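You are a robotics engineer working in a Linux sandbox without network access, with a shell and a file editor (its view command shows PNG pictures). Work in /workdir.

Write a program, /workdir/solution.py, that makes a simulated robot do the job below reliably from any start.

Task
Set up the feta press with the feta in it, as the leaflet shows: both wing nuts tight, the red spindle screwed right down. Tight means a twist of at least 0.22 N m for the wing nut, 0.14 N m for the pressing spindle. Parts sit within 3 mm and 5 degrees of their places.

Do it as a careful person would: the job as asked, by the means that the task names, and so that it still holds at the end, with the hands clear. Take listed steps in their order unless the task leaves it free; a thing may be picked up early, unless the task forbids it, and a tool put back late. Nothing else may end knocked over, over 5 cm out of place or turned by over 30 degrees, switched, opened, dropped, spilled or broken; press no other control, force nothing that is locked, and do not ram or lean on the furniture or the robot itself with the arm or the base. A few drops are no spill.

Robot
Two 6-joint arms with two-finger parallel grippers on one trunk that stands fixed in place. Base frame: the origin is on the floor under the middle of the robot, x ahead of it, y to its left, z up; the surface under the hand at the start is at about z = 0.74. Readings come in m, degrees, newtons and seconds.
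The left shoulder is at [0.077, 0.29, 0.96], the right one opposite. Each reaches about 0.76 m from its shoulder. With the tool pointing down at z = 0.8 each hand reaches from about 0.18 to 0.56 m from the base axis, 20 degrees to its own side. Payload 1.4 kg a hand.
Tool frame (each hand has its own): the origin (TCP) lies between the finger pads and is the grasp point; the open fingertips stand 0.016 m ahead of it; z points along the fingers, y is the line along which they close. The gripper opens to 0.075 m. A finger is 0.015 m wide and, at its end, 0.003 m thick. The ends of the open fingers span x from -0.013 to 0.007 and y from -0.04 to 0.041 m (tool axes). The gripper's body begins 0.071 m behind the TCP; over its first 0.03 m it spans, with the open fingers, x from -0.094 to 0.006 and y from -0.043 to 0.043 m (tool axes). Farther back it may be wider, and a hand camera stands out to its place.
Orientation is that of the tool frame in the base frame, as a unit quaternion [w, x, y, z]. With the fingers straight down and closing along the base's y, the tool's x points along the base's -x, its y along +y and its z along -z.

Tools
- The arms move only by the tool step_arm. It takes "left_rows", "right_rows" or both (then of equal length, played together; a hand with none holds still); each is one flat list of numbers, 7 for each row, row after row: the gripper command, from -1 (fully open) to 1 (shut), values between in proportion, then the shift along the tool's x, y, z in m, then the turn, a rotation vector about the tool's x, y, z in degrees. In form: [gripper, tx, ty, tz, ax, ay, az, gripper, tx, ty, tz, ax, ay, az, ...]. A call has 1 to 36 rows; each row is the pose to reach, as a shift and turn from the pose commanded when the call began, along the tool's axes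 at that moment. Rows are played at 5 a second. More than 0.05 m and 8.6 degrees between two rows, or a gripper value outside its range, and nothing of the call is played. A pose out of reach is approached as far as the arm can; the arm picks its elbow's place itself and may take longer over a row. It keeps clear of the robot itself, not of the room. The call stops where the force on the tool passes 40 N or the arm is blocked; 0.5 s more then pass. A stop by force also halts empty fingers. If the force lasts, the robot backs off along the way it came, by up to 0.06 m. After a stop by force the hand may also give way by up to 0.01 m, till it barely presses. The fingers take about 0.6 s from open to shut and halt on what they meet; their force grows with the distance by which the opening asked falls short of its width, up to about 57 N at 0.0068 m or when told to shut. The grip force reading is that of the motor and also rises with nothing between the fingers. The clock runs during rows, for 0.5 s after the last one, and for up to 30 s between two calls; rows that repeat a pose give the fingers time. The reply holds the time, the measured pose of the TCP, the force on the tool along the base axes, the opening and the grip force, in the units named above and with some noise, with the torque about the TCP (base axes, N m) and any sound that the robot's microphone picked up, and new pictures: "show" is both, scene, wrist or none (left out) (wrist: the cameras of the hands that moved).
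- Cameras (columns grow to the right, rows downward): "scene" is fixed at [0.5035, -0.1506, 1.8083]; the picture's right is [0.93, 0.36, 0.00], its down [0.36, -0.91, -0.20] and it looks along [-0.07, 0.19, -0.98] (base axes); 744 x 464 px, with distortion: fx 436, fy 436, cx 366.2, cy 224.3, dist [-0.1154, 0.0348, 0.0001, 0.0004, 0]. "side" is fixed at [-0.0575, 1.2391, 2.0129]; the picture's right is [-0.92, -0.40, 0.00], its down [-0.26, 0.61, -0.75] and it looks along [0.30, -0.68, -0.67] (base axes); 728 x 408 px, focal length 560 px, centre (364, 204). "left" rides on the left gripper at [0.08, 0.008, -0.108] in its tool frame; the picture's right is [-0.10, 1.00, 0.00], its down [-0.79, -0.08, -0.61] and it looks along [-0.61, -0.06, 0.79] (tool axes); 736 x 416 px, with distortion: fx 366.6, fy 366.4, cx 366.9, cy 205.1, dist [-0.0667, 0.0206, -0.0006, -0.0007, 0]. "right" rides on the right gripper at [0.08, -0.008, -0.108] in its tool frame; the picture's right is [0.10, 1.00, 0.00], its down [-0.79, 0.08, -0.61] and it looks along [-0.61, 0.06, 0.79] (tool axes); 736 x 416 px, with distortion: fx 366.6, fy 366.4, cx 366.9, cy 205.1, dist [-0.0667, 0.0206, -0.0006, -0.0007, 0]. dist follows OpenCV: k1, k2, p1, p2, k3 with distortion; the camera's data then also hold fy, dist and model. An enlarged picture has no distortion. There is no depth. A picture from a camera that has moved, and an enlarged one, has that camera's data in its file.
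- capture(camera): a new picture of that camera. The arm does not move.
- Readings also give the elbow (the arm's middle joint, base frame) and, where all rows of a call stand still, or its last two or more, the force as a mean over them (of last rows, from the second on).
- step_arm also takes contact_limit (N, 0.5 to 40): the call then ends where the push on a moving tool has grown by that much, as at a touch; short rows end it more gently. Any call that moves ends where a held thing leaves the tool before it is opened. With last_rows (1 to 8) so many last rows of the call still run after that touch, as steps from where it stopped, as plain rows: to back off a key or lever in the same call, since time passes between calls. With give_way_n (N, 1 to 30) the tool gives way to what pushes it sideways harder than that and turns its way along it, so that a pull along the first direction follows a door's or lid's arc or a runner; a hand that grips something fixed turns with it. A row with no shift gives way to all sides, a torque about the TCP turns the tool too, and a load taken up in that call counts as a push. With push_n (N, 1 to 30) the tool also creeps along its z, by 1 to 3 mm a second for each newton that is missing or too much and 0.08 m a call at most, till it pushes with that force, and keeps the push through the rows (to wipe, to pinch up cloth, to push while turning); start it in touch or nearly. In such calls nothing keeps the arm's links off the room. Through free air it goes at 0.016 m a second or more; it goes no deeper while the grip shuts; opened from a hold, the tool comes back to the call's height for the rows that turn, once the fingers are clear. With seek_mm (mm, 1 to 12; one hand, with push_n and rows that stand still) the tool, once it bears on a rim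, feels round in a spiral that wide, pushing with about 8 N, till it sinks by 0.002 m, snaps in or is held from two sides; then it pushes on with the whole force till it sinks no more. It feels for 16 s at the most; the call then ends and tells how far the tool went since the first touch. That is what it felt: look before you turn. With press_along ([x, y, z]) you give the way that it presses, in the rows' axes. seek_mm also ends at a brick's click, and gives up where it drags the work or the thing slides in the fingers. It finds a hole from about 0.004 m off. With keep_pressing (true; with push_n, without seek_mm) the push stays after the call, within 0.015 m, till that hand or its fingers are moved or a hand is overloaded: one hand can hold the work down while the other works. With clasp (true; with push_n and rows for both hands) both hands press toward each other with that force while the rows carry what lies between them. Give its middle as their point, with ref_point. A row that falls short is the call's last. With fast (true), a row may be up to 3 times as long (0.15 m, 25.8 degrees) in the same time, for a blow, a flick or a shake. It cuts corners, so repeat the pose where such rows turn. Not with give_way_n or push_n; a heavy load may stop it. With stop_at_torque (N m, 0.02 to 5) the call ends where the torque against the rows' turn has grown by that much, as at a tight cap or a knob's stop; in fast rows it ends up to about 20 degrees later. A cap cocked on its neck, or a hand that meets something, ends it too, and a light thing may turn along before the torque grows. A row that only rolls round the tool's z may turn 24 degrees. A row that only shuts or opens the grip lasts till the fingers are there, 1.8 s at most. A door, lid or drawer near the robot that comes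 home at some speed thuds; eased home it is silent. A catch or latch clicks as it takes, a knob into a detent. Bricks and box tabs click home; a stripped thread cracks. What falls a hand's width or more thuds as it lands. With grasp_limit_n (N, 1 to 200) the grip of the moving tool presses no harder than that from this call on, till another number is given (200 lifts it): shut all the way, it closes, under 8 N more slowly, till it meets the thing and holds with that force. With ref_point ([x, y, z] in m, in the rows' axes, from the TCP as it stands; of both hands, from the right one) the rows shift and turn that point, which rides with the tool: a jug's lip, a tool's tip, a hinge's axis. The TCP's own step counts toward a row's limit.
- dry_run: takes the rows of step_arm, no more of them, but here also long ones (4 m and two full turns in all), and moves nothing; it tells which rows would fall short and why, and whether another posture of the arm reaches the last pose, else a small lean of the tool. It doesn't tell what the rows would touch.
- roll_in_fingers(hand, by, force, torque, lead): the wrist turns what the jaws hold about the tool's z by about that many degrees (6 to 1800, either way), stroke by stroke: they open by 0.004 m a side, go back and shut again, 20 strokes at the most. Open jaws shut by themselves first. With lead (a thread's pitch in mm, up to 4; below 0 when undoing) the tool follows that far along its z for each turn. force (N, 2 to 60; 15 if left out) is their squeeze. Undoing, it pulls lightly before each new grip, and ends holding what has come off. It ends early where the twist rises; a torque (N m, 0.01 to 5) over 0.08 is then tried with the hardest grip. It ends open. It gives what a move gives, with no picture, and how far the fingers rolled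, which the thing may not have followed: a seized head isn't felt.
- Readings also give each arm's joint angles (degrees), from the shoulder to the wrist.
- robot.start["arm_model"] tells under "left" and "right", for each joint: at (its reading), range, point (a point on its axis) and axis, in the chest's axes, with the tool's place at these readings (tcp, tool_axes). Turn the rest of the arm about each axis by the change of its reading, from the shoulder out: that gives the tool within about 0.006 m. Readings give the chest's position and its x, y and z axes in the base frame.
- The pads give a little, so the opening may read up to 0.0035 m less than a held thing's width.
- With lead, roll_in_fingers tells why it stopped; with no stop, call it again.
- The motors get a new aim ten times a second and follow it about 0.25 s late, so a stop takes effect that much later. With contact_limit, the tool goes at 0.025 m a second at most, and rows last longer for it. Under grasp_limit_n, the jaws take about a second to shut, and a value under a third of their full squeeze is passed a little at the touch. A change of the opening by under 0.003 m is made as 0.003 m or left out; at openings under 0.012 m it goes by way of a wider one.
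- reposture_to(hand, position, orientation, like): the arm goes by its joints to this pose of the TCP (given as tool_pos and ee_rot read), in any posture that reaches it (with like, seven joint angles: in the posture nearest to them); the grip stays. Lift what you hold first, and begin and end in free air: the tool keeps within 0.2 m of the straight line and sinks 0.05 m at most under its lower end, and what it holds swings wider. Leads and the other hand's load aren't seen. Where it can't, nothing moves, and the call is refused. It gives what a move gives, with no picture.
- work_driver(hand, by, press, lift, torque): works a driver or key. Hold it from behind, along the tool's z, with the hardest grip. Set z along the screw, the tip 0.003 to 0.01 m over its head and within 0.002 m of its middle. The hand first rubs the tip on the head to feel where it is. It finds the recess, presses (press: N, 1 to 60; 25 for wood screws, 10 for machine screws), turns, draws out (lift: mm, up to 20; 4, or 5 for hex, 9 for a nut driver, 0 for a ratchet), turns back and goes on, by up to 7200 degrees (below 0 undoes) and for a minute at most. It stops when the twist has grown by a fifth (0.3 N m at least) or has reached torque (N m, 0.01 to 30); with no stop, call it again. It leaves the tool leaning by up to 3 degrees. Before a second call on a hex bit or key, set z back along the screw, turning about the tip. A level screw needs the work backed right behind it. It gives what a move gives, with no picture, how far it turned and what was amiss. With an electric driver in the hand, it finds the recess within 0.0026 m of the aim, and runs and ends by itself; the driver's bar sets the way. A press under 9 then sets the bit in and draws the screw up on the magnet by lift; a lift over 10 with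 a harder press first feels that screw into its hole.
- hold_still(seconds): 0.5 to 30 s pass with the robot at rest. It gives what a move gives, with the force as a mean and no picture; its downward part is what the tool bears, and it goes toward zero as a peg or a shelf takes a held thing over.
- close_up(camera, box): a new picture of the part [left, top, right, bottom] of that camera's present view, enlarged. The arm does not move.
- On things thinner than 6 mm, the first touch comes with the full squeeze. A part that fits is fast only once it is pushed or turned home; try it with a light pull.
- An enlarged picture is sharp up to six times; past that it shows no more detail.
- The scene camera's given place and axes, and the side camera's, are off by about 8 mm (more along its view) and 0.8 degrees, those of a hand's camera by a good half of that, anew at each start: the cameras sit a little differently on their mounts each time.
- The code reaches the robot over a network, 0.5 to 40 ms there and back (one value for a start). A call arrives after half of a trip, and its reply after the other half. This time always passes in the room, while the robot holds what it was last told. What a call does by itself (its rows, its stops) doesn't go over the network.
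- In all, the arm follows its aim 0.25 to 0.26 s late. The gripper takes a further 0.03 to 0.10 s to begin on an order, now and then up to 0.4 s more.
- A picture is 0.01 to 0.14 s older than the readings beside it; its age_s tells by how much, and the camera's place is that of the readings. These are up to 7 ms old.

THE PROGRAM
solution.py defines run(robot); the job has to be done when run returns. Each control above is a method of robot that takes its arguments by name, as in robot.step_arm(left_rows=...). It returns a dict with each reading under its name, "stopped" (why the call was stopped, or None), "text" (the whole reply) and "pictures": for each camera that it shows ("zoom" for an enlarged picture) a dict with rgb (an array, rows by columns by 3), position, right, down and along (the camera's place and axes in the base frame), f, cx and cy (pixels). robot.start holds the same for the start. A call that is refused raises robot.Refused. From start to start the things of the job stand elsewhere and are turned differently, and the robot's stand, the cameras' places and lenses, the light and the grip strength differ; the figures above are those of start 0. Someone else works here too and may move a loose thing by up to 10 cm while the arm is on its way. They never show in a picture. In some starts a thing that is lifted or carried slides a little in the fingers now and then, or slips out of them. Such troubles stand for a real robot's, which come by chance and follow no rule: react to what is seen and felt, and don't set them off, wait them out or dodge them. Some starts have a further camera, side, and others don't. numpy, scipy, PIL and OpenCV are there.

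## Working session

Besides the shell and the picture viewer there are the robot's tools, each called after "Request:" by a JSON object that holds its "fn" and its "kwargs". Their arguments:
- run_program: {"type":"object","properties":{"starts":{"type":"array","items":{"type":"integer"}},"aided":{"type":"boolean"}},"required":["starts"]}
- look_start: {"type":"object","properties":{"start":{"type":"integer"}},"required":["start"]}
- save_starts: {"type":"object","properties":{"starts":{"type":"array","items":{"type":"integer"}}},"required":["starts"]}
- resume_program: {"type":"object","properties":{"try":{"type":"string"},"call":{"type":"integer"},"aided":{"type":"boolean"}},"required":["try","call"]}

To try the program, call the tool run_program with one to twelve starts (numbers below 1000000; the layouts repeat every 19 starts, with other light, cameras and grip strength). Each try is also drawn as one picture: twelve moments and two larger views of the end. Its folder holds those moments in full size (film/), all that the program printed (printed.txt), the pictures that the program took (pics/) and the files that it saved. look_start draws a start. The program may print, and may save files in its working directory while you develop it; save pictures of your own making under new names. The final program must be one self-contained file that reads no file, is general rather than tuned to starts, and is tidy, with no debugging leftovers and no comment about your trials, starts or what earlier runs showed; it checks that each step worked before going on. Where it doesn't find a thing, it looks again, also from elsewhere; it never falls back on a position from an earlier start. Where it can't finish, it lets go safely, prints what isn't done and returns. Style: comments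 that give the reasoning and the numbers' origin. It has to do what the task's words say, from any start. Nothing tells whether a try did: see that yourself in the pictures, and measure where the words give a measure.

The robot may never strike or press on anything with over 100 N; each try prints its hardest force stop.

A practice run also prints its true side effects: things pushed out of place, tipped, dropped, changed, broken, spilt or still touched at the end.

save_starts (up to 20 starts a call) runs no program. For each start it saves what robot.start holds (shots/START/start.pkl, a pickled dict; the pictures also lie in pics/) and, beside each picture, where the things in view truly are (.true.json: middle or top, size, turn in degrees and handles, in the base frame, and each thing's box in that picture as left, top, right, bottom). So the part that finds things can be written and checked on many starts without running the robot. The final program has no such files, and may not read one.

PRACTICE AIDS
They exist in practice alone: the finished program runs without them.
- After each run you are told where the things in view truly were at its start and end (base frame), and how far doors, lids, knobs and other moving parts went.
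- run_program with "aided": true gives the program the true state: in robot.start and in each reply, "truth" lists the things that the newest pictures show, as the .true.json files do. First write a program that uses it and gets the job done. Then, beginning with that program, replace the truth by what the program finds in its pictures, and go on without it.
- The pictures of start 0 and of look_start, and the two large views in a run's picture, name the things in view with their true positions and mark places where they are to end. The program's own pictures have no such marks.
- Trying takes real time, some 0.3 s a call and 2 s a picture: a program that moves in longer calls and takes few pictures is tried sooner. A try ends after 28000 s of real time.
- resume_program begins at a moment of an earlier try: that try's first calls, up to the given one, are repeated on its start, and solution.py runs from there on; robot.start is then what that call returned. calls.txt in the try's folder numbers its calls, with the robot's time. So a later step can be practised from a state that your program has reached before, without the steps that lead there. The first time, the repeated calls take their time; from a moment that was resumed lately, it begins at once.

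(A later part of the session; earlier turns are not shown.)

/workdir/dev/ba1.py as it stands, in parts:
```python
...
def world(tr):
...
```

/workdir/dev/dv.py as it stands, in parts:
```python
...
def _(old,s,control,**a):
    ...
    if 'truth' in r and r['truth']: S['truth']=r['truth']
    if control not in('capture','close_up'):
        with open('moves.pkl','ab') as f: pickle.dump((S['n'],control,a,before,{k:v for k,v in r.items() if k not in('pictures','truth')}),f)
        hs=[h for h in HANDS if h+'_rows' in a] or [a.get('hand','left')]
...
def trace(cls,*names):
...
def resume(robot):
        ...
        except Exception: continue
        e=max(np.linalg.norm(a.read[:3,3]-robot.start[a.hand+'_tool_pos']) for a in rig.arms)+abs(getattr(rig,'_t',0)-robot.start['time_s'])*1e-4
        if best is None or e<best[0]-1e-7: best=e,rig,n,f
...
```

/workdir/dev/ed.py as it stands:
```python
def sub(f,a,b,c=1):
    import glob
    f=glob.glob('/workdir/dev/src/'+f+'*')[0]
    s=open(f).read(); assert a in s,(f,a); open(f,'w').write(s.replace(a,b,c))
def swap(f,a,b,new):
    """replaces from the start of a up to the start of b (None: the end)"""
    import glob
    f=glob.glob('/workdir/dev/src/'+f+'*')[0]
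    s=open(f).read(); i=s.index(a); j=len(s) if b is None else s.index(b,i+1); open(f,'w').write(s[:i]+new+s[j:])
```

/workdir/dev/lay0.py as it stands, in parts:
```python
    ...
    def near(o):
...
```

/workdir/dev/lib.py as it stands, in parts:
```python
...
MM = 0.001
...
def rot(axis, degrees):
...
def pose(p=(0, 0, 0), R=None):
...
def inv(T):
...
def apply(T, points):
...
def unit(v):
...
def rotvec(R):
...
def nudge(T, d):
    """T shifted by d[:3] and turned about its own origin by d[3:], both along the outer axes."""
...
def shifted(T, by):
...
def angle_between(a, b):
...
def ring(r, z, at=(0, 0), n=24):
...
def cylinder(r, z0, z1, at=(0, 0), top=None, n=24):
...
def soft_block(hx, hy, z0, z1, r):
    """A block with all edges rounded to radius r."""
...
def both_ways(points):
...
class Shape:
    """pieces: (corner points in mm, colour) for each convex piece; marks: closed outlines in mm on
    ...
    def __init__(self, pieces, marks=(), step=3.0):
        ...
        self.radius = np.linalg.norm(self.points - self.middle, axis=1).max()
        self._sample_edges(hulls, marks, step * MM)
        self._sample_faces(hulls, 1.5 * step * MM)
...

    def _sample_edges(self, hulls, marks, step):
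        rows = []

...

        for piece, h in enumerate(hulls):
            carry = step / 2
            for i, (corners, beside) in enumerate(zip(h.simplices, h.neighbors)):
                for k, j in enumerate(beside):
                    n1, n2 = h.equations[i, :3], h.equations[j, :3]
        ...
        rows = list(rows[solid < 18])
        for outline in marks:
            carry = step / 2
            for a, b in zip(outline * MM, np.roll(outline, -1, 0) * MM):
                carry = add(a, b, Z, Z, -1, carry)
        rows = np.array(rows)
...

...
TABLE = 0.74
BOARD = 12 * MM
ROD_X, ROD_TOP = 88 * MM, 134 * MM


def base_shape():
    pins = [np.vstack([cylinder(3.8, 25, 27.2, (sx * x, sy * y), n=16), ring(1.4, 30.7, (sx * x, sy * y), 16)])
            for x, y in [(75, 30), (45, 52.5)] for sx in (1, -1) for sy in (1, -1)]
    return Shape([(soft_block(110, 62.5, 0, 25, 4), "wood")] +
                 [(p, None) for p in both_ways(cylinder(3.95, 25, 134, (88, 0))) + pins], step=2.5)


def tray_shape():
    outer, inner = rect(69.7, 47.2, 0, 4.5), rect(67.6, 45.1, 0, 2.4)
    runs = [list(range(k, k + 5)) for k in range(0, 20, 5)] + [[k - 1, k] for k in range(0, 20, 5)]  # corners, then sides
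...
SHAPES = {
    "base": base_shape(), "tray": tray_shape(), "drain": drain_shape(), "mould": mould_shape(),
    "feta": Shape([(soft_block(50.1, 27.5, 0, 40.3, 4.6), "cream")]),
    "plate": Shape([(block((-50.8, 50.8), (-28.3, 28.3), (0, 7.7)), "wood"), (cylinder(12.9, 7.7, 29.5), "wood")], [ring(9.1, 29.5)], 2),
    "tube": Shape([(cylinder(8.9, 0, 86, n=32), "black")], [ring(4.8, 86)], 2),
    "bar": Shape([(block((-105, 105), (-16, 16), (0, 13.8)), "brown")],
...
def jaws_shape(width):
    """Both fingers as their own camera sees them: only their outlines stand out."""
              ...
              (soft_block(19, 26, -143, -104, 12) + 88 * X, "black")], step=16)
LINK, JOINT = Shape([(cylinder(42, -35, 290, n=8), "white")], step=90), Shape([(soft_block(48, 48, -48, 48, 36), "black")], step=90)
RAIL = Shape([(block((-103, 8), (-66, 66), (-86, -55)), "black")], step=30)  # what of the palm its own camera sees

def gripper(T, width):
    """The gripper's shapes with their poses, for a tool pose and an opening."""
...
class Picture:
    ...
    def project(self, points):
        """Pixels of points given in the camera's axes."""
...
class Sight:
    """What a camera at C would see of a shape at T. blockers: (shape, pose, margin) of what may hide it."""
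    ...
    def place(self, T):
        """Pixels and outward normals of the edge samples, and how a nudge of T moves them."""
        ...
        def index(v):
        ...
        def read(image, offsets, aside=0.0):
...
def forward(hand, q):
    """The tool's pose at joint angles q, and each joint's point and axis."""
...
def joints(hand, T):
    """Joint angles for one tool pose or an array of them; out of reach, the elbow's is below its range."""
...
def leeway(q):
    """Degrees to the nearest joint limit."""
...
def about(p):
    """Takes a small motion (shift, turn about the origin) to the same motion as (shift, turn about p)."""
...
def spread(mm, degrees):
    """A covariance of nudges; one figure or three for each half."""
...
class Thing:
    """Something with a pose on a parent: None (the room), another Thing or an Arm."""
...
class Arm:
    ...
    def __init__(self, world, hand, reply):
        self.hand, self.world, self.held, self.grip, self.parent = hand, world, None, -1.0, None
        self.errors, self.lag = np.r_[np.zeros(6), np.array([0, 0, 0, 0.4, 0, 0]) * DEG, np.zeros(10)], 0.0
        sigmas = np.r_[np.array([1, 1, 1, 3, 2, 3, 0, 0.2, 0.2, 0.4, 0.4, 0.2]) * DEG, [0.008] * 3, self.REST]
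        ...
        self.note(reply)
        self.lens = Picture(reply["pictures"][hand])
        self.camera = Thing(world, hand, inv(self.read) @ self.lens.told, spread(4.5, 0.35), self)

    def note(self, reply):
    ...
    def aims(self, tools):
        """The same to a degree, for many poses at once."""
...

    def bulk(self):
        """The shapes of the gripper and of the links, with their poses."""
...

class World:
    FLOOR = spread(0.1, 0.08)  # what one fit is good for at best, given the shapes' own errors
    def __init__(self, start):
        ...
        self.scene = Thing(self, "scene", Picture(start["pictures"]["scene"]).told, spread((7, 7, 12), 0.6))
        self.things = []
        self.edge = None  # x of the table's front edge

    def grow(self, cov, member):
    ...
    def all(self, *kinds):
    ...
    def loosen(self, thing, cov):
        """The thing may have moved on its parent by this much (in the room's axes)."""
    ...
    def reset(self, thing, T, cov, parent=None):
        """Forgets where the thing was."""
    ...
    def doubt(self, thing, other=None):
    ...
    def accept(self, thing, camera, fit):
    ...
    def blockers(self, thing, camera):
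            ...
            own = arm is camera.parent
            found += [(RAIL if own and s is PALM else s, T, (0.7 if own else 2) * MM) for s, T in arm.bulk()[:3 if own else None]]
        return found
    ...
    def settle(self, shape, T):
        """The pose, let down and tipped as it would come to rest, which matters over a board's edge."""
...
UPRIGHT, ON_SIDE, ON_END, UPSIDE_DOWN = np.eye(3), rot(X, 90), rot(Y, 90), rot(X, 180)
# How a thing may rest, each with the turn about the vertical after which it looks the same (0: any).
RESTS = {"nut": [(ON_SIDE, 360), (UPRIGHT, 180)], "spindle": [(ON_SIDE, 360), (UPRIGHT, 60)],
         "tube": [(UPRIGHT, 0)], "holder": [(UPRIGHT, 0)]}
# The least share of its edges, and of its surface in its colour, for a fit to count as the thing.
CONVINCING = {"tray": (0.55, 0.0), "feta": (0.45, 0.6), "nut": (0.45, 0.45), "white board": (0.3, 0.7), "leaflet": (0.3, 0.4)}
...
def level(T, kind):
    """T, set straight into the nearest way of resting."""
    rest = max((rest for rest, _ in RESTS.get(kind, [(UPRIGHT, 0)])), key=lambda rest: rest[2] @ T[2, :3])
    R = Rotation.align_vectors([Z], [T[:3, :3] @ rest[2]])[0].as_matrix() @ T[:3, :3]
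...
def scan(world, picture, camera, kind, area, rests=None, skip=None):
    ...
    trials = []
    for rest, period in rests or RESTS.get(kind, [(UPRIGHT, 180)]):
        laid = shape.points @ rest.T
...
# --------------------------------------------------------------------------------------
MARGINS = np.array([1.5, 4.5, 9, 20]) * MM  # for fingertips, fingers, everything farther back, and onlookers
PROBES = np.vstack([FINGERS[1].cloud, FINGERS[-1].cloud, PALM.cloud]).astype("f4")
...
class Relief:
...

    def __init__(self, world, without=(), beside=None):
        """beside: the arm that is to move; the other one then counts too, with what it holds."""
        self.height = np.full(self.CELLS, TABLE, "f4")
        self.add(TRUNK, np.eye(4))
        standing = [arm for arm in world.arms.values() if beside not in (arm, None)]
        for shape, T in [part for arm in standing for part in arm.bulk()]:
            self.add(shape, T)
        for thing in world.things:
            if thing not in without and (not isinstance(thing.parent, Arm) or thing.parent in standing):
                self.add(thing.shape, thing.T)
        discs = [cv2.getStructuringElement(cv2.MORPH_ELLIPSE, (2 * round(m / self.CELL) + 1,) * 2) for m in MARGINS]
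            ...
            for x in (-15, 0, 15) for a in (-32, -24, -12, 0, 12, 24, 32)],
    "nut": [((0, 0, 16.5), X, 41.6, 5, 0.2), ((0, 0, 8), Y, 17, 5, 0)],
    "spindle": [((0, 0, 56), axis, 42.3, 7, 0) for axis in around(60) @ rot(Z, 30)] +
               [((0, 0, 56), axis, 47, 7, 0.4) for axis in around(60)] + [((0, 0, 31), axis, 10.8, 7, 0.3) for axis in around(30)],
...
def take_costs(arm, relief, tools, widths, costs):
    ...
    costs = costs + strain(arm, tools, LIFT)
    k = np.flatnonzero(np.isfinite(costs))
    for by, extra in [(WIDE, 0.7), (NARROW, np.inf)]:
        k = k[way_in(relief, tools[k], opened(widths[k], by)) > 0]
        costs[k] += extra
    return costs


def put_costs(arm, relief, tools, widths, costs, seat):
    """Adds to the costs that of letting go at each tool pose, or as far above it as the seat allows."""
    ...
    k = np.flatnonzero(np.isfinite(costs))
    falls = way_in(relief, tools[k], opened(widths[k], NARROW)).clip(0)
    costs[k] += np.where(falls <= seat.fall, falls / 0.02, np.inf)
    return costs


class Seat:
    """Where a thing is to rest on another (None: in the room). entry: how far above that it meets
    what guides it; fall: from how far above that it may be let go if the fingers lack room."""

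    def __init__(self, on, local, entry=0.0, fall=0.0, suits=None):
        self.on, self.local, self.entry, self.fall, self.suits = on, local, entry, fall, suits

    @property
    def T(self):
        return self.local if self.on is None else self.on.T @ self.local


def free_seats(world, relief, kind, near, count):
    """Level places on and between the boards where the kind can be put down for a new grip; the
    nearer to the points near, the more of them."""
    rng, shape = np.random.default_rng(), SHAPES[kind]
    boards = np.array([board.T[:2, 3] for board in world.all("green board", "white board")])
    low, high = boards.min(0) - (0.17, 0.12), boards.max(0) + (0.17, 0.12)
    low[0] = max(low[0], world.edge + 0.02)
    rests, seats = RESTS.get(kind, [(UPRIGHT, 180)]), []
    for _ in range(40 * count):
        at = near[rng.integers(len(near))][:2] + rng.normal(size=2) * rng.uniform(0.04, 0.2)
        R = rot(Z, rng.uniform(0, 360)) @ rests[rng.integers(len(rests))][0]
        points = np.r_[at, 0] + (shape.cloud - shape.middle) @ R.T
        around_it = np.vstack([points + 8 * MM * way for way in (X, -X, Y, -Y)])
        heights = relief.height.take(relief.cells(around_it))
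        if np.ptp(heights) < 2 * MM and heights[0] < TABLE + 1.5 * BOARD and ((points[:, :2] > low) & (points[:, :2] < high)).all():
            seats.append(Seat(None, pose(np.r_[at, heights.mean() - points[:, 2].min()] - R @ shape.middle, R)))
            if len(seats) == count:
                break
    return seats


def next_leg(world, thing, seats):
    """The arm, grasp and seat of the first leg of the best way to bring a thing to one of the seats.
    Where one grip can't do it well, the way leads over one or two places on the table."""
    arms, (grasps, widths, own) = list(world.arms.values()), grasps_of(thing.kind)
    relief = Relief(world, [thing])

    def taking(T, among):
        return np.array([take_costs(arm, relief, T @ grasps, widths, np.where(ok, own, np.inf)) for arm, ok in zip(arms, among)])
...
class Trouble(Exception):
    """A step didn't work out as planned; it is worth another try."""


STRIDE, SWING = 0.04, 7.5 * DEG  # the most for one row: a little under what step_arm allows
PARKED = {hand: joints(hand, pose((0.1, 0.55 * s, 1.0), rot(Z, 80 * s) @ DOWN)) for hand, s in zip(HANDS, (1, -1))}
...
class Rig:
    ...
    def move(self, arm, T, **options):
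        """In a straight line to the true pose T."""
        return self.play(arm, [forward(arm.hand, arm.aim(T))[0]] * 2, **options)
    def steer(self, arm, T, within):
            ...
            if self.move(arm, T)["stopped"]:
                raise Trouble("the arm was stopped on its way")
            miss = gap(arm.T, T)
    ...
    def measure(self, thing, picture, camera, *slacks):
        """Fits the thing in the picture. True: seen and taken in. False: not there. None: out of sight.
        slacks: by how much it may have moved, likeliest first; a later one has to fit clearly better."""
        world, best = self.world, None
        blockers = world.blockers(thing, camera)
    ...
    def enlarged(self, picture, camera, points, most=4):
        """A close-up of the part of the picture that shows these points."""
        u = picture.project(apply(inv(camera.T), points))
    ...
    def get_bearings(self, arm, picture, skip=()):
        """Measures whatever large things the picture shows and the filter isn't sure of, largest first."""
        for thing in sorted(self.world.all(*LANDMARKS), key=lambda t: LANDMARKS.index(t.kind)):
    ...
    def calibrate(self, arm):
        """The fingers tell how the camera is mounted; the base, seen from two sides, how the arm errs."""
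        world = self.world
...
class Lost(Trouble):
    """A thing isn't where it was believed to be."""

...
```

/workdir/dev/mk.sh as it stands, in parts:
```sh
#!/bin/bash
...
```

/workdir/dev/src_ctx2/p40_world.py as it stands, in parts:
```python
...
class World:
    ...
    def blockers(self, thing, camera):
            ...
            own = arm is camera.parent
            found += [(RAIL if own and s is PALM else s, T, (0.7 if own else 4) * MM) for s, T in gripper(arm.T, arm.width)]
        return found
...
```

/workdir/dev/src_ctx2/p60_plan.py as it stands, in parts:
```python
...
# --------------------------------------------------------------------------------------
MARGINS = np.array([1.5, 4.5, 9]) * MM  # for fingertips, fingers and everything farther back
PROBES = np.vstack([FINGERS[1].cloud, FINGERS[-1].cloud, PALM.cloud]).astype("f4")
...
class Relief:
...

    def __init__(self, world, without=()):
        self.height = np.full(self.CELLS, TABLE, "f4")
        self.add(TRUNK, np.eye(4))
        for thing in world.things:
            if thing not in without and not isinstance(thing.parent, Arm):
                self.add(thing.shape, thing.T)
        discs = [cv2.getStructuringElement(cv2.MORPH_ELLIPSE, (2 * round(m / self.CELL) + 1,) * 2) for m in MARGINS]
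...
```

```bash
cd /workdir/dev; python3 - <<'E'
from ed import *
# --- shapes: finer samples on small pieces, feet of the pins and rods
sub('p10','''        for piece, h in enumerate(hulls):
            carry = step / 2
''','''        for piece, h in enumerate(hulls):
            step = min(self.step, max(self.radii[piece] / 5, MM))  # small features fix a pose best
            carry = step / 2
''')
sub('p10','''        for outline in marks:
            carry = step / 2
''','''        for outline in marks:
            step = min(self.step, max(np.ptp(outline, axis=0).max() * MM / 8, MM))
            carry = step / 2
''')
sub('p10','''    def _sample_edges(self, hulls, marks, step):''','''    def _sample_edges(self, hulls, marks):''')
sub('p10','self._sample_edges(hulls, marks, step * MM)','self._sample_edges(hulls, marks)')
swap('p20','def base_shape','def tray_shape','''def base_shape():
    places = [(sx * x, sy * y) for x, y in [(75, 30), (45, 52.5)] for sx in (1, -1) for sy in (1, -1)]
    pins = [np.vstack([cylinder(3.8, 25, 27.2, at, n=16), ring(1.4, 30.7, at, 16)]) for at in places]
    rods = both_ways(cylinder(3.95, 25, 126, (88, 0))) + both_ways(cylinder(3.95, 126, 134, (88, 0)))
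    return Shape([(soft_block(110, 62.5, 0, 25, 4), "wood")] + [(p, None) for p in rods + pins],
                 [ring(3.95, 25, at) for at in places + [(88, 0), (-88, 0)]], step=3.5)


''')
swap('p60','    "nut": [((0','    "spindle": [((0','''    # By its wing tips (aslant if it has rolled onto one of them), or by its hub.
    "nut": [((0, 0, 16.5), rot(Z, a) @ X, 41.6 - abs(a) / 18, 4, 0.2 + abs(a) / 40) for a in (-18, 0, 18)] + [((0, 0, 8), Y, 17, 5, 0)],
''')
swap('p60','class Seat:',None,'''class Seat:
    """Where a thing is to be let go on another (None: in the room). entry: how far above that it meets
    what guides it; fall: from how far above that it may be let go if the fingers lack room; suits:
    tells which grasps will do; ends: where it comes to rest, if it is let go tipped."""

    def __init__(self, on, local, entry=0.0, fall=0.0, suits=None, ends=None):
        self.on, self.local, self.entry, self.fall, self.suits = on, local, entry, fall, suits
        self.ends = local if ends is None else ends

    @property
    def T(self):
        return self.local if self.on is None else self.on.T @ self.local


def free_seats(world, relief, kind, near, count):
    """Level places on and between the boards where the kind can be put down for a new grip; the
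    nearer to the points near, the more of them. A nut rights itself from a tip of up to 44 degrees."""
    rng, shape = np.random.default_rng(), SHAPES[kind]
    boards = np.array([board.T[:2, 3] for board in world.all("green board", "white board")] or [near[0][:2]])
    low, high = boards.min(0) - (0.17, 0.12), boards.max(0) + (0.17, 0.12)
    low[0] = max(low[0], world.edge + 0.03)
    ways = [(rest, 0) for rest, _ in RESTS[kind][:1]] + [(UPRIGHT, tip) for tip in ([-24, -12, 12, 24] if kind == "nut" else [])]
    seats = []
    for _ in range(40 * count):
        at = near[rng.integers(len(near))][:2] + rng.normal(size=2) * rng.uniform(0.04, 0.2)
        (rest, tip), turn = ways[rng.integers(len(ways))], rot(Z, rng.uniform(0, 360))
        points = np.r_[at, 0] + (shape.cloud - shape.middle) @ (turn @ rest).T
        heights = relief.height.take(relief.cells(np.vstack([points + 10 * MM * way for way in (X, -X, Y, -Y)])))
        if np.ptp(heights) < 2 * MM and heights[0] < TABLE + 1.5 * BOARD and ((points[:, :2] > low) & (points[:, :2] < high)).all():
            rests = pose(np.r_[at, heights.mean() - points[:, 2].min()] - turn @ rest @ shape.middle, turn @ rest)
            edge = pose(-np.sign(tip) * HUB * Y)
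            seats.append(Seat(None, rests @ edge @ pose(R=rot(X, tip)) @ inv(edge), fall=2 * MM, ends=rests))
            if len(seats) == count:
                break
    return seats


def next_leg(world, thing, seats):
    """The arm, grasp and seat of the first leg of the best way to bring a thing to one of the seats.
    Where one grip can't do it well, the way leads over one or two places on the table."""
    arms, (grasps, widths, own) = list(world.arms.values()), grasps_of(thing.kind)
    relief, holder = Relief(world, [thing]), thing.parent if thing.parent in arms else None
    if holder:
        grasps, widths, own = np.vstack([grasps, [inv(thing.local)]]), np.r_[widths, holder.width], np.r_[own, np.inf]

    def taking(T, among):
        return np.array([take_costs(arm, relief, T @ grasps, widths, np.where(ok, own, np.inf)) for arm, ok in zip(arms, among)])

    def putting(seat, among):
        return np.array([put_costs(arm, relief, seat.T @ grasps, widths, np.where(ok, 0.0, np.inf) + (seat.suits(arm, seat, grasps) if seat.suits else 0), seat)
                         for arm, ok in zip(arms, among)])

    every = np.ones((2, len(grasps)), bool)
    first, last = taking(thing.T, every & (not holder)), np.array([putting(seat, every) for seat in seats])
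    if holder:
        first[arms.index(holder), -1] = 0
    totals, stops = first + last, list(seats)
    for twice in (False, True):
        if totals.min() < (2 * REGRIP + 5 if twice else REGRIP + 1.5):
            break
        places = free_seats(world, relief, thing.kind, [thing.T[:3, 3], seats[0].T[:3, 3]], 300)
        if not places:
            break
        down = np.array([putting(place, twice | np.isfinite(first)) for place in places]) + REGRIP
        up = np.array([taking(place.ends, twice | np.isfinite(last).any(0)) for place in places])
        onward = (up + last.min(0)).min((1, 2))
        if twice:
            onward = (up + (down + onward[:, None, None]).min(0)).min((1, 2))
        totals, stops = np.concatenate([totals, first + down + onward[:, None, None]]), stops + places
    if not np.isfinite(totals.min()):
        return None
    stop, arm, k = np.unravel_index(totals.argmin(), totals.shape)
    return arms[arm], grasps[k], widths[k], stops[stop]
''')
sub('p20','ROD_X, ROD_TOP = 88 * MM, 134 * MM','ROD_X, ROD_TOP, HUB = 88 * MM, 134 * MM, 8.5 * MM')
swap('p50','# How a thing may rest','# The least share','''# How a thing may rest, likeliest first, each with the turn about the vertical after which it looks the same (0: any).
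RESTS = {kind: [(UPRIGHT, 180)] for kind in SHAPES} | {
    "nut": [(ON_SIDE, 360), (UPRIGHT, 180)], "spindle": [(ON_SIDE, 360), (UPRIGHT, 60)], "tube": [(UPRIGHT, 0)], "holder": [(UPRIGHT, 0)]}
''')
sub('p50','RESTS.get(kind, [(UPRIGHT, 0)])','RESTS[kind]')
sub('p50','RESTS.get(kind, [(UPRIGHT, 180)])','RESTS[kind]')
E
./mk.sh; cat > x4.py <<'E'
from off import *
import time
def coax(arm,seat,g): return np.where((g[:,2,2]<-0.96)&(np.abs(g[:,1,1])>0.99),0,np.inf)
for run in ('018_start8','018_start0','018_start12','018_start18'):
  R=ck(run,'looked'); w=R.world; base=w.all('base')[0]
  base.local[0,3]=w.edge+0.11
  for t in w.all('feta','plate','bar','tray','drain','mould','tube'): w.things.remove(t)
  for nut in w.all('nut'):
    seats=[Seat(base,pose((s*ROD_X,0,ROD_TOP),rot(Z,a)),0,0,coax) for s in (1,-1) for a in range(0,180,30)]
    for k in range(4):
        t=time.time(); r=next_leg(w,nut,seats)
        if r is None: print('none'); break
        a,g,wd,s=r; lean=lambda T: angle_between((T@g)[:3,2],-Z).round()
        print(run,k,a.hand,'w',wd*1e3,'take lean',lean(nut.T),'put lean',lean(s.T),'tip',angle_between(s.T[:3,2],Z).round(),s.T[:3,3],'%.1f s'%(time.time()-t))
        if s in seats: break
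        nut.local=s.ends
E
python3 x4.py
```

```text
018_start8 0 right w 41.60000000000001 take lean 0.0 put lean 0.0 tip 90.0 [ 0.36 -0.07  0.76] 5.2 s
018_start8 1 right w 41.60000000000001 take lean 30.0 put lean 36.0 tip 24.0 [ 0.38 -0.01  0.76] 1.5 s
018_start8 2 left w 17.0 take lean 0.0 put lean 0.0 tip 0.0 [0.38 0.26 0.87] 0.1 s
none
018_start0 0 right w 41.60000000000001 take lean 22.0 put lean 43.0 tip 24.0 [ 0.42 -0.29  0.76] 1.5 s
018_start0 1 right w 17.0 take lean 15.0 put lean 14.0 tip 1.0 [0.33 0.08 0.87] 0.1 s
018_start0 0 right w 41.60000000000001 take lean 0.0 put lean 0.0 tip 90.0 [ 0.41 -0.24  0.76] 4.7 s
018_start0 1 right w 41.60000000000001 take lean 30.0 put lean 36.0 tip 24.0 [ 0.45 -0.26  0.76] 1.6 s
018_start0 2 right w 17.0 take lean 15.0 put lean 14.0 tip 1.0 [0.33 0.08 0.87] 0.1 s
018_start12 0 right w 41.60000000000001 take lean 15.0 put lean 51.0 tip 24.0 [ 0.37 -0.06  0.74] 1.5 s
018_start12 1 left w 17.0 take lean 0.0 put lean 1.0 tip 1.0 [0.27 0.13 0.87] 0.1 s
018_start12 0 right w 41.60000000000001 take lean 22.0 put lean 43.0 tip 24.0 [ 0.41 -0.3   0.76] 1.5 s
018_start12 1 right w 17.0 take lean 15.0 put lean 15.0 tip 1.0 [0.27 0.13 0.87] 0.1 s
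018_start18 0 right w 41.60000000000001 take lean 15.0 put lean 51.0 tip 24.0 [ 0.4  -0.28  0.76] 1.5 s
018_start18 1 right w 17.0 take lean 0.0 put lean 0.0 tip 0.0 [ 0.18 -0.    0.87] 0.1 s
018_start18 0 right w 41.60000000000001 take lean 0.0 put lean 0.0 tip 90.0 [ 0.48 -0.23  0.76] 5.2 s
018_start18 1 right w 41.60000000000001 take lean 30.0 put lean 36.0 tip 24.0 [ 0.39 -0.2   0.76] 1.6 s
018_start18 2 right w 17.0 take lean 0.0 put lean 0.0 tip 0.0 [ 0.18 -0.    0.87] 0.1 s
```

```bash
cd /workdir/dev; cat > x5.py <<'E'
from off import *
R=ck('018_start8','looked'); w=R.world; base=w.all('base')[0]
g,wd,c=grasps_of('nut')
for nut in w.all('nut'):
  print(nut.T[:3,3],nut.T[:3,2]); rel=Relief(w,[nut])
  for a in R.arms:
    tc=take_costs(a,rel,nut.T@g,wd,c.copy()); k=np.isfinite(tc); st=strain(a,nut.T@g,LIFT)
    print(a.hand,[(int(angle_between((nut.T@g[i])[:3,2],-Z)),float(round(tc[i],1))) for i in np.flatnonzero(k)],np.isfinite(st).sum())
print([(t.kind,(t.T[:3,3]/MM).round().tolist()) for t in w.things])
E
python3 x5.py
```

```text
[ 0.36 -0.04  0.76] [ 0.38 -0.93 -0.  ]
left [(7, 0.2), (0, 1.0)] 8
right [(7, 0.2), (0, 0.2), (7, 0.2), (7, 0.2), (0, 0.2), (7, 0.2)] 67
[ 0.34 -0.16  0.76] [-0.36  0.93 -0.  ]
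left [] 27
right [] 50
[('base', [384.0, 223.0, 740.0]), ('leaflet', [738.0, 206.0, 741.0]), ('green board', [429.0, -56.0, 741.0]), ('white board', [396.0, 506.0, 740.0]), ('bar', [549.0, -60.0, 761.0]), ('drain', [387.0, 472.0, 752.0]), ('mould', [271.0, 416.0, 751.0]), ('plate', [328.0, 37.0, 751.0]), ('tube', [448.0, 601.0, 752.0]), ('tube', [348.0, 602.0, 752.0]), ('spindle', [448.0, -159.0, 773.0]), ('tray', [508.0, 474.0, 752.0]), ('feta', [450.0, 34.0, 751.0]), ('nut', [365.0, -41.0, 760.0]), ('nut', [336.0, -163.0, 760.0])]
```

```bash
cd /workdir/dev; python3 - <<'E'
from ed import *
swap('p60','    k = np.flatnonzero(np.isfinite(costs))\n    for by, extra','    return costs\n\n\ndef put_costs','''    k = np.flatnonzero(np.isfinite(costs))
    for by, allowed, extra in [(WIDE, 0, 0.7), (NARROW, 0, 2), (NARROW, MARGINS[0], np.inf)]:
        k = k[way_in(relief, tools[k], opened(widths[k], by)) > allowed]
        costs[k] += extra
''')
sub('p60','''    falls = way_in(relief, tools[k], opened(widths[k], NARROW)).clip(0)
    costs[k] += np.where(falls <= seat.fall, falls / 0.02, np.inf)
''','''    lack = way_in(relief, tools[k], opened(widths[k], NARROW)).clip(0)
    costs[k] += np.where(lack <= seat.fall + spare, lack / 0.02 + 2 * (lack > seat.fall), np.inf)
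''')
sub('p60','def put_costs(arm, relief, tools, widths, costs, seat):','def put_costs(arm, relief, tools, widths, costs, seat, spare=MARGINS[0]):')
sub('p60','MARGINS = np.array([1.5, 4.5, 9, 20]) * MM  # for fingertips, fingers, everything farther back, and onlookers','MARGINS = np.array([1.5, 4.5, 9]) * MM  # for fingertips, fingers and everything farther back')
sub('p60','''    def __init__(self, world, without=(), beside=None):
        """beside: the arm that is to move; the other one then counts too, with what it holds."""
        self.height = np.full(self.CELLS, TABLE, "f4")
        self.add(TRUNK, np.eye(4))
        standing = [arm for arm in world.arms.values() if beside not in (arm, None)]
        for shape, T in [part for arm in standing for part in arm.bulk()]:
            self.add(shape, T)
        for thing in world.things:
            if thing not in without and (not isinstance(thing.parent, Arm) or thing.parent in standing):
''','''    def __init__(self, world, without=()):
        self.height = np.full(self.CELLS, TABLE, "f4")
        self.add(TRUNK, np.eye(4))
        for thing in world.things:
            if thing not in without and not isinstance(thing.parent, Arm):
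''')
swap('p40','    def bulk(self):','class World','\n')
sub('p40','for s, T in arm.bulk()[:3 if own else None]]','for s, T in gripper(arm.T, arm.width)]')
sub('p40','(0.7 if own else 2) * MM','(0.7 if own else 4) * MM')
swap('p20','LINK, JOINT','RAIL = Shape','')
sub('p40','''        self.lens = Picture(reply["pictures"][hand])
        self.camera = Thing(world, hand, inv(self.read) @ self.lens.told, spread(4.5, 0.35), self)
''','''        self.camera = Thing(world, hand, inv(self.read) @ Picture(reply["pictures"][hand]).told, spread(4.5, 0.35), self)
''')
sub('p40','''        self.hand, self.world, self.held, self.grip, self.parent = hand, world, None, -1.0, None
''','''        self.hand, self.world, self.parent = hand, world, None
        self.grip, self.held, self.pinch, self.asked = -1.0, None, 0.0, None  # pinch: the opening with which it took hold
''')
sub('p40','''        self.things = []
        self.edge = None  # x of the table's front edge
''','''        self.things, self.base = [], None
        self.edge = 0.15  # x of the table's front edge; it can't be nearer than the robot's own beam
''')
E
cat > src/p70_rig.py <<'E'


# --------------------------------------------------------------------------------------
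# Moving and looking
# --------------------------------------------------------------------------------------
class Trouble(Exception):
    """A step didn't work out as planned; it is worth another try."""


class Lost(Trouble):
    """A thing isn't where it was believed to be."""

    def __init__(self, thing, why="isn't where it was"):
        super().__init__(f"the {thing.kind} {why}")
        self.thing = thing


STRIDE, SWING = 0.04, 7.5 * DEG  # the most for one row: a little under what step_arm allows
PARKED = {hand: joints(hand, pose((0.1, 0.55 * s, 1.0), rot(Z, 80 * s) @ DOWN)) for hand, s in zip(HANDS, (1, -1))}
LANDMARKS = ("base", "green board", "tray", "drain", "mould", "feta", "plate", "tube", "bar", "spindle")
# By how much a thing on the table may have moved: hardly, or noticeably.
STILL, NUDGED, PUSHED = spread(0, 0), spread((0.7, 0.7, 0.05), (0.03, 0.03, 0.5)), spread((10, 10, 0.5), (0.5, 0.5, 12))


def rows_apart(A, B):
    d = gap(A, B)
    return max(np.linalg.norm(d[:3]) / STRIDE, np.linalg.norm(d[3:]) / SWING)


class Rig:
    def __init__(self, robot):
        self.robot, self.world = robot, World(robot.start)
        self.arms = list(self.world.arms.values())

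    def call(self, control, **arguments):
        reply = getattr(self.robot, control)(**arguments)
        for arm in self.arms:
            if arm.hand + "_tool_pos" in reply:
                arm.note(reply)
        return reply

    def play(self, arm, readings, **options):
        """Leads the tool through poses, given as they should read; tells whether it was stopped. The rows
        count from the reading, not from the last command: what the arm trails by then cancels, and a stop
        leaves nothing to track."""
        while True:
            rows, last = [], arm.read
            while readings and len(rows) < 36 * 7:
                n = max(int(np.ceil(rows_apart(last, readings[0]) - 0.05)), 1)
                last = nudge(last, gap(last, readings[0]) / n)
                readings = readings[n == 1:]
                step = inv(arm.read) @ last
                turn = rotvec(step[:3, :3]) / DEG
                rows += [arm.grip, *step[:3, 3], *turn]
                if np.linalg.norm(turn) > 170:  # a rotation vector wraps at 180 degrees
                    break
            arm.asked = last
            stopped = self.call("step_arm", **{arm.hand + "_rows": [float(v) for v in rows]}, **options)["stopped"]
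            if arm.held and arm.width < max(0.3 * arm.pinch, arm.pinch - 7 * MM):
                raise Lost(arm.held, "has slipped")
            if stopped or not readings:
                return stopped

    def move(self, arm, T, **options):
        """In a straight line to the true pose T."""
        return self.play(arm, [forward(arm.hand, arm.aim(T))[0]] * 2, **options)

    def steer(self, arm, T, within=MM):
        """The same in free air. Friction leaves the tool off at random, by some 0.7 mm sideways and 1 mm in
        height, so it is tried again while it is off by more than within, or twice that in height."""
        for _ in range(4):
            if self.move(arm, T):
                raise Trouble("the arm was stopped on its way")
            if np.linalg.norm(gap(arm.T, T) * [1, 1, 0.5, 0.04, 0.04, 0.04]) < within:
                break

    def jaws(self, arm, width, **options):
        arm.grip = float(np.clip(1 - 2 * width / OPEN, -1, 1))
        self.play(arm, [arm.read], **options)

    def route(self, arm, goal):
        """Tool readings on the way to the joint readings goal: up, across by the joints, and down again, no
        higher than it takes to keep 15 mm clear. An empty hand also keeps above the rods' height, in case
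        something has been moved; a load is carried low, in case it slips."""
        def climb(q, level):
            T = forward(arm.hand, q)[0]
            ups = np.linspace(0, max(level - T[2, 3], 0), 6)[1:]
            return [q] + [joints(arm.hand, shifted(T, up * Z)).clip(np.minimum(LOWEST, q), np.maximum(HIGHEST, q)) for up in ups]

        load = apply(arm.held.local, arm.held.shape.cloud) if arm.held else np.zeros((1, 3))
        far = np.linalg.norm(forward(arm.hand, goal)[0][:3, 3] - arm.read[:3, 3]) > 0.08
        relief, bent, best = Relief(self.world), arm.bent(goal), None
        for level, draw_in in itertools.product(np.arange(0.91 if far and not arm.held else 0.79, 1.12, 0.03), (0, 25)):
            rise, fall = climb(arm.q, level), climb(goal, level)[::-1]
            halfway = ((rise[-1] + fall[0]) / 2 + draw_in * np.array([0, -1, 0.5, 0, 0, 0])).clip(LOWEST, HIGHEST)
            corners = rise + [halfway] + fall
            path = [q for a, b in zip(corners, corners[1:]) for q in np.linspace(a, b, int(np.abs(b - a).max() / 2.5) + 2)[1:]]
            chains = [forward(arm.hand, q + bent) for q in path]
            tools = np.array([shifted(chain[0], arm.errors[12:15]) for chain in chains])
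            wrists = np.array([chain[1][3:5] for chain in chains]) - 45 * MM * Z
            lack = np.max([relief.gripper_lack(tools, arm.width, level=2), relief.lack(wrists, 2),
                           relief.lack(load @ tools[:, :3, :3].transpose(0, 2, 1) + tools[:, None, :3, 3], 2)], 0)
            lengths = np.linalg.norm(np.diff(tools[:, :3, 3], axis=0), axis=1)
            sideways = np.linalg.norm(np.diff(tools[:, :2], axis=0) * [0.1, 0.1, 0.1, 1], axis=(1, 2))
            risk = float(np.maximum(lack[1:] + 6 * MM, 0) @ sideways)
            cost = lengths.sum() + 1e4 * risk
            if best is None or cost < best[0]:
                best = cost, path, (rise[-1], fall[0])
            if not risk:
                break
        _, path, corners = best
        readings, last = [], arm.read
        poses = [forward(arm.hand, q)[0] for q in path]
        for q, T, following in zip(path, poses, poses[1:] + [None]):
            at_corner = any(np.allclose(q, corner) for corner in corners) and rows_apart(last, T) > 0.05
            if following is None or at_corner or rows_apart(last, following) > 1:
                readings += [T] * (1 + at_corner)  # the arm trails, and would cut the corner
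                last = T
        return readings + [last]

    def fly(self, arm, goal):
        if self.play(arm, self.route(arm, goal.clip(LOWEST, HIGHEST))):
            raise Trouble("the arm was stopped on its way")

    def park(self, arm):
        if np.abs(arm.q - PARKED[arm.hand]).max() > 10:
            self.fly(arm, PARKED[arm.hand])

    def travel(self, arm, goal):
        """One arm works at a time."""
        self.park(self.arms[arm is self.arms[0]])
        self.fly(arm, goal)

    def measure(self, thing, picture, camera, *slacks, mover=None):
        """Fits the thing in the picture. True: seen and taken in. False: not there. None: out of sight.
        slacks: by how much it, or the mover that it rides on, may have moved, likeliest first; a later one
        has to fit clearly better."""
        world, mover, best = self.world, mover or thing, None
        blockers, lever = world.blockers(thing, camera), about(thing.T[:3, 3] - mover.T[:3, 3])
        for k, slack in enumerate(slacks or [STILL]):
            cov = 2 * (world.doubt(thing, camera) + lever @ slack @ lever.T)  # wide, since the filter tends to be too sure
            fit = Fit(picture, camera.T, thing.shape, thing.T, cov, blockers)
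            if not fit.in_view:
                return None
            if convincing(thing.kind, fit, 0.08 * (k > 0)) and (best is None or fit.score - 0.05 * k > best[0]):
                best = fit.score - 0.05 * k, fit, slack
        if best is None:
            return False
        world.loosen(mover, best[2])
        world.accept(thing, camera, best[1])
        return True

    def snap(self, arm):
        return Picture(self.call("capture", camera=arm.hand)["pictures"][arm.hand])

    def enlarged(self, picture, camera, points, most=4):
        """A close-up of the part of the picture that shows these points."""
        u = picture.project(apply(inv(camera.T), points))
        low, high = u.min(0) - 25, u.max(0) + 25
        size = picture.size * np.clip(((high - low) / picture.size).max(), 1 / most, 1)
        corner = np.clip((low + high - size) / 2, 0, picture.size - size)
        box = [int(v) for v in np.r_[corner, corner + size]]
        return Picture(self.call("close_up", camera=camera.kind, box=box)["pictures"]["zoom"])

    def share(self, thing, picture, camera):
        """How much of a thing's edges the picture should show."""
        return Sight(picture, camera.T, thing.shape, thing.T, self.world.blockers(thing, camera)).share

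    def get_bearings(self, arm, picture, skip=None):
        """Measures whatever large things the picture shows and the filter isn't sure of, largest first."""
        for thing in sorted(self.world.all(*LANDMARKS), key=lambda t: LANDMARKS.index(t.kind)):
            unsure = np.trace(self.world.doubt(thing, arm.camera)[:3, :3]) > (1.5 * MM) ** 2
            if unsure and thing not in (skip, arm.held) and np.linalg.norm(thing.T[:3, 3] - arm.T[:3, 3]) < 0.4:
                if self.share(thing, picture, arm.camera) > 0.45:
                    self.measure(thing, picture, arm.camera)

    def check_press(self, picture, camera, skip=None):
        """Measures the base and what is on it, best seen first. Whatever is seen first tells whether it has moved."""
        base = self.world.base
        members = [t for t in self.world.things if base in (t, t.parent) and t is not skip and t.kind not in ("nut", "feta")]
        worth = {t: self.share(t, picture, camera) * np.sqrt(t.shape.radius) * (0.5 if t.kind == "tray" else 1) for t in members}
        members = sorted(members, key=lambda t: -worth[t])
        for k, thing in enumerate(members[:2]):
            if self.measure(thing, picture, camera, NUDGED, PUSHED, mover=base):
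                for other in members[k + 1:]:
                    if worth[other] > 0.05:
                        self.measure(other, picture, camera)
                return
        raise Lost(base)

    def viewpoint(self, arm, point, distance, roll=0):
        """Joint readings from which the hand's camera sees the point beyond its fingertips, from as nearly
        above as may be, with the wrist about at the given roll."""
        mount = arm.camera.local
        seen = apply(mount, distance * unit(np.array([0, -0.2, 1])))
        turns = [rot(Z, yaw) @ DOWN @ rot(Y, lean) for yaw in range(0, 360, 15) for lean in range(-45, 46, 15)]
        tools = np.array([pose(point - R @ seen, R) for R in turns])
        q, slant = arm.aims(tools), np.arccos(unit((tools @ mount)[:, :3, 3] - point)[:, 2]) / DEG
        cost = np.abs(q[:, 4]) / 60 + np.abs(q[:, 5] - roll) / 30 + (slant / 50) ** 2 + np.maximum(8 - leeway(q), 0)
        cost += 500 * np.maximum(Relief(self.world).gripper_lack(tools, arm.width, level=2) + 30 * MM, 0)
        return q[cost.argmin()]


# --------------------------------------------------------------------------------------
# Surveying the table
# --------------------------------------------------------------------------------------
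LYING, ASTRIDE = spread((15, 15, 0.15), (0.08, 0.08, 5)), spread((10, 10, 1.5), (3, 3, 5))  # as first found


class Surveyor(Rig):
    def calibrate(self, arm):
        """The fingers tell how the camera is mounted; the base, seen from two sides, how the arm errs."""
        world, base = self.world, self.world.base
        fingers = Thing(world, "jaws", np.eye(4), spread(0.15, 0.2), arm)
        for roll in (-35, 35):
            self.travel(arm, self.viewpoint(arm, apply(base.T, 30 * MM * Z), 0.32, roll))
            picture = self.snap(arm)
            fingers.shape = jaws_shape(arm.width)
            fit = Fit(picture, arm.camera.T, fingers.shape, fingers.T, world.doubt(fingers, arm.camera), [(RAIL, arm.T, MM)])
            if fit.support > 0.4:
                world.accept(fingers, arm.camera, fit)
            if not self.measure(base, picture, arm.camera):
                raise Lost(base)
            self.get_bearings(arm, picture)

    def overview(self):
        """The table as the scene camera sees it with both arms aside: whole, and three times enlarged."""
        for arm in self.arms:
            self.park(arm)
        whole = Picture(self.call("capture", camera="scene")["pictures"]["scene"])
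        x0, x1, y0, y1 = WORKPLACE
        grid = np.array(list(itertools.product(np.linspace(x0, x1, 12), np.linspace(y0, y1, 24), [TABLE + 0.02])))
        u = whole.project(apply(inv(self.world.scene.T), grid))
        size = whole.size // 3
        low, high = np.clip([u.min(0), u.max(0) - size], 0, whole.size - size)
        shots = []
        for corner in itertools.product(*[np.linspace(a, b, int((b - a) / (0.92 * s)) + 2).astype(int) for a, b, s in zip(low, high, size)]):
            if ((u > corner) & (u < corner + size)).all(1).any():
                shots.append(self.call("close_up", camera="scene", box=[int(v) for v in (*corner, *(corner + size))])["pictures"]["zoom"])
        return whole, mosaic(shots)

    def discover(self, thing, picture, camera, area=None, rests=None):
        """Puts a thing that isn't in the world there, at the most convincing fit of its kind in the picture."""
        world, kind = self.world, thing.kind
        for fit in scan(world, picture, camera, kind, area or (max(WORKPLACE[0], world.edge - 0.02), *WORKPLACE[1:]), rests):
            if convincing(kind, fit):
                T, astride = world.settle(thing.shape, level(fit.T, kind), kind)
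                world.reset(thing, T, ASTRIDE if astride else LYING)
                world.things.append(thing)
                if self.measure(thing, picture, camera, STILL, spread(2, 6)):
                    return True
                world.things.remove(thing)
        return False

    def search(self, thing, near):
        """Looks for a thing with the hands' cameras: near the point first, then all over the workplace."""
        places = np.array(list(itertools.product((0.3, 0.5), np.arange(-0.35, 0.6, 0.225), [TABLE]))) + max(self.world.edge - 0.2, 0) * X
        for point in [np.r_[near[:2], TABLE], *sorted(places, key=lambda p: np.linalg.norm(p - near))]:
            arm = self.world.arms["left" if point[1] > 0 else "right"]
            if not arm.held:
                self.travel(arm, self.viewpoint(arm, point, 0.36))
                picture = self.snap(arm)
                self.get_bearings(arm, picture)
                if self.discover(thing, picture, arm.camera, (point[0] - 0.16, point[0] + 0.16, point[1] - 0.16, point[1] + 0.16)):
                    return True
        return False

    def fixture(self, kind, T):
        """Notes a peg, cradle or holder, which the part on it hides as yet."""
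        return self.world.add(kind, T, spread(0.5, 0.5))

    def survey(self):
        """Finds everything. Returns the parts that the scene camera doesn't show."""
        world = self.world
        whole, picture = self.overview()
        world.things, missing = [], []

        def find(kind, area=None, where=picture):
            thing = Thing(world, kind, np.eye(4), LYING)
            return thing if self.discover(thing, where, world.scene, area) else missing.append(thing)

        world.base = find("base")
        if world.base is None:
            raise Trouble("the base isn't to be seen")
        x, y = world.base.T[:2, 3]
        world.edge = find_edge(whole, world.scene.T, x - 0.12) or x - 0.2
        find("leaflet", (x + 0.15, x + 0.45, y - 0.3, y + 0.3), whole)
        find("green board", (x - 0.15, x + 0.12, y - 0.5, y + 0.5))
        # The white board hardly stands out from the table, but the tubes on its pegs tell where it is:
        # these are 100 mm apart and 95 mm from its middle, on the side away from the base.
        board = Thing(world, "white board", np.eye(4), LYING)
        fits = [fit for fit in scan(world, picture, world.scene, "tube", WORKPLACE, height=TABLE + BOARD) if convincing("tube", fit)]
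        for a, b in itertools.combinations([fit.T[:3, 3] for fit in fits], 2):
            if abs(np.linalg.norm(a - b) - 0.1) < 8 * MM:
                out = unit(np.cross(a - b, Z)) * np.sign(np.cross(a - b, Z) @ (a - world.base.T[:3, 3]))
                board.local = pose(np.r_[((a + b) / 2 - 0.095 * out)[:2], TABLE], np.c_[out, np.cross(Z, out), Z])
                world.reset(board, board.local, spread((3, 3, 0.15), (0.08, 0.08, 1.5)))
                world.things.append(board)
                self.measure(board, picture, world.scene)
                break
        else:
            find("white board", (x - 0.15, x + 0.12, y - 0.5, y + 0.5))
        for kind in ("bar", "drain", "mould", "plate", "tube", "tube", "spindle", "tray", "feta", "nut", "nut"):
            find(kind)
        for spindle in world.all("spindle"):
            x, y = apply(spindle.T, 20 * MM * Z)[:2]
            find("holder", (x - 0.07, x + 0.07, y - 0.07, y + 0.07))
        return [thing for thing in missing if thing.kind in PINCHES]
E
grep -n "UNSETTLED\|convincing\|def settle" src/*.py | grep -v p70
```

```text
src/p40_world.py:247:    def settle(self, shape, T):
src/p50_survey.py:13:UNSETTLED = ("green board", "white board", "leaflet", "base", "bar")  # these stand level
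src/p50_survey.py:23:def convincing(kind, fit):
src/p50_survey.py:100:        if kind not in UNSETTLED:
```

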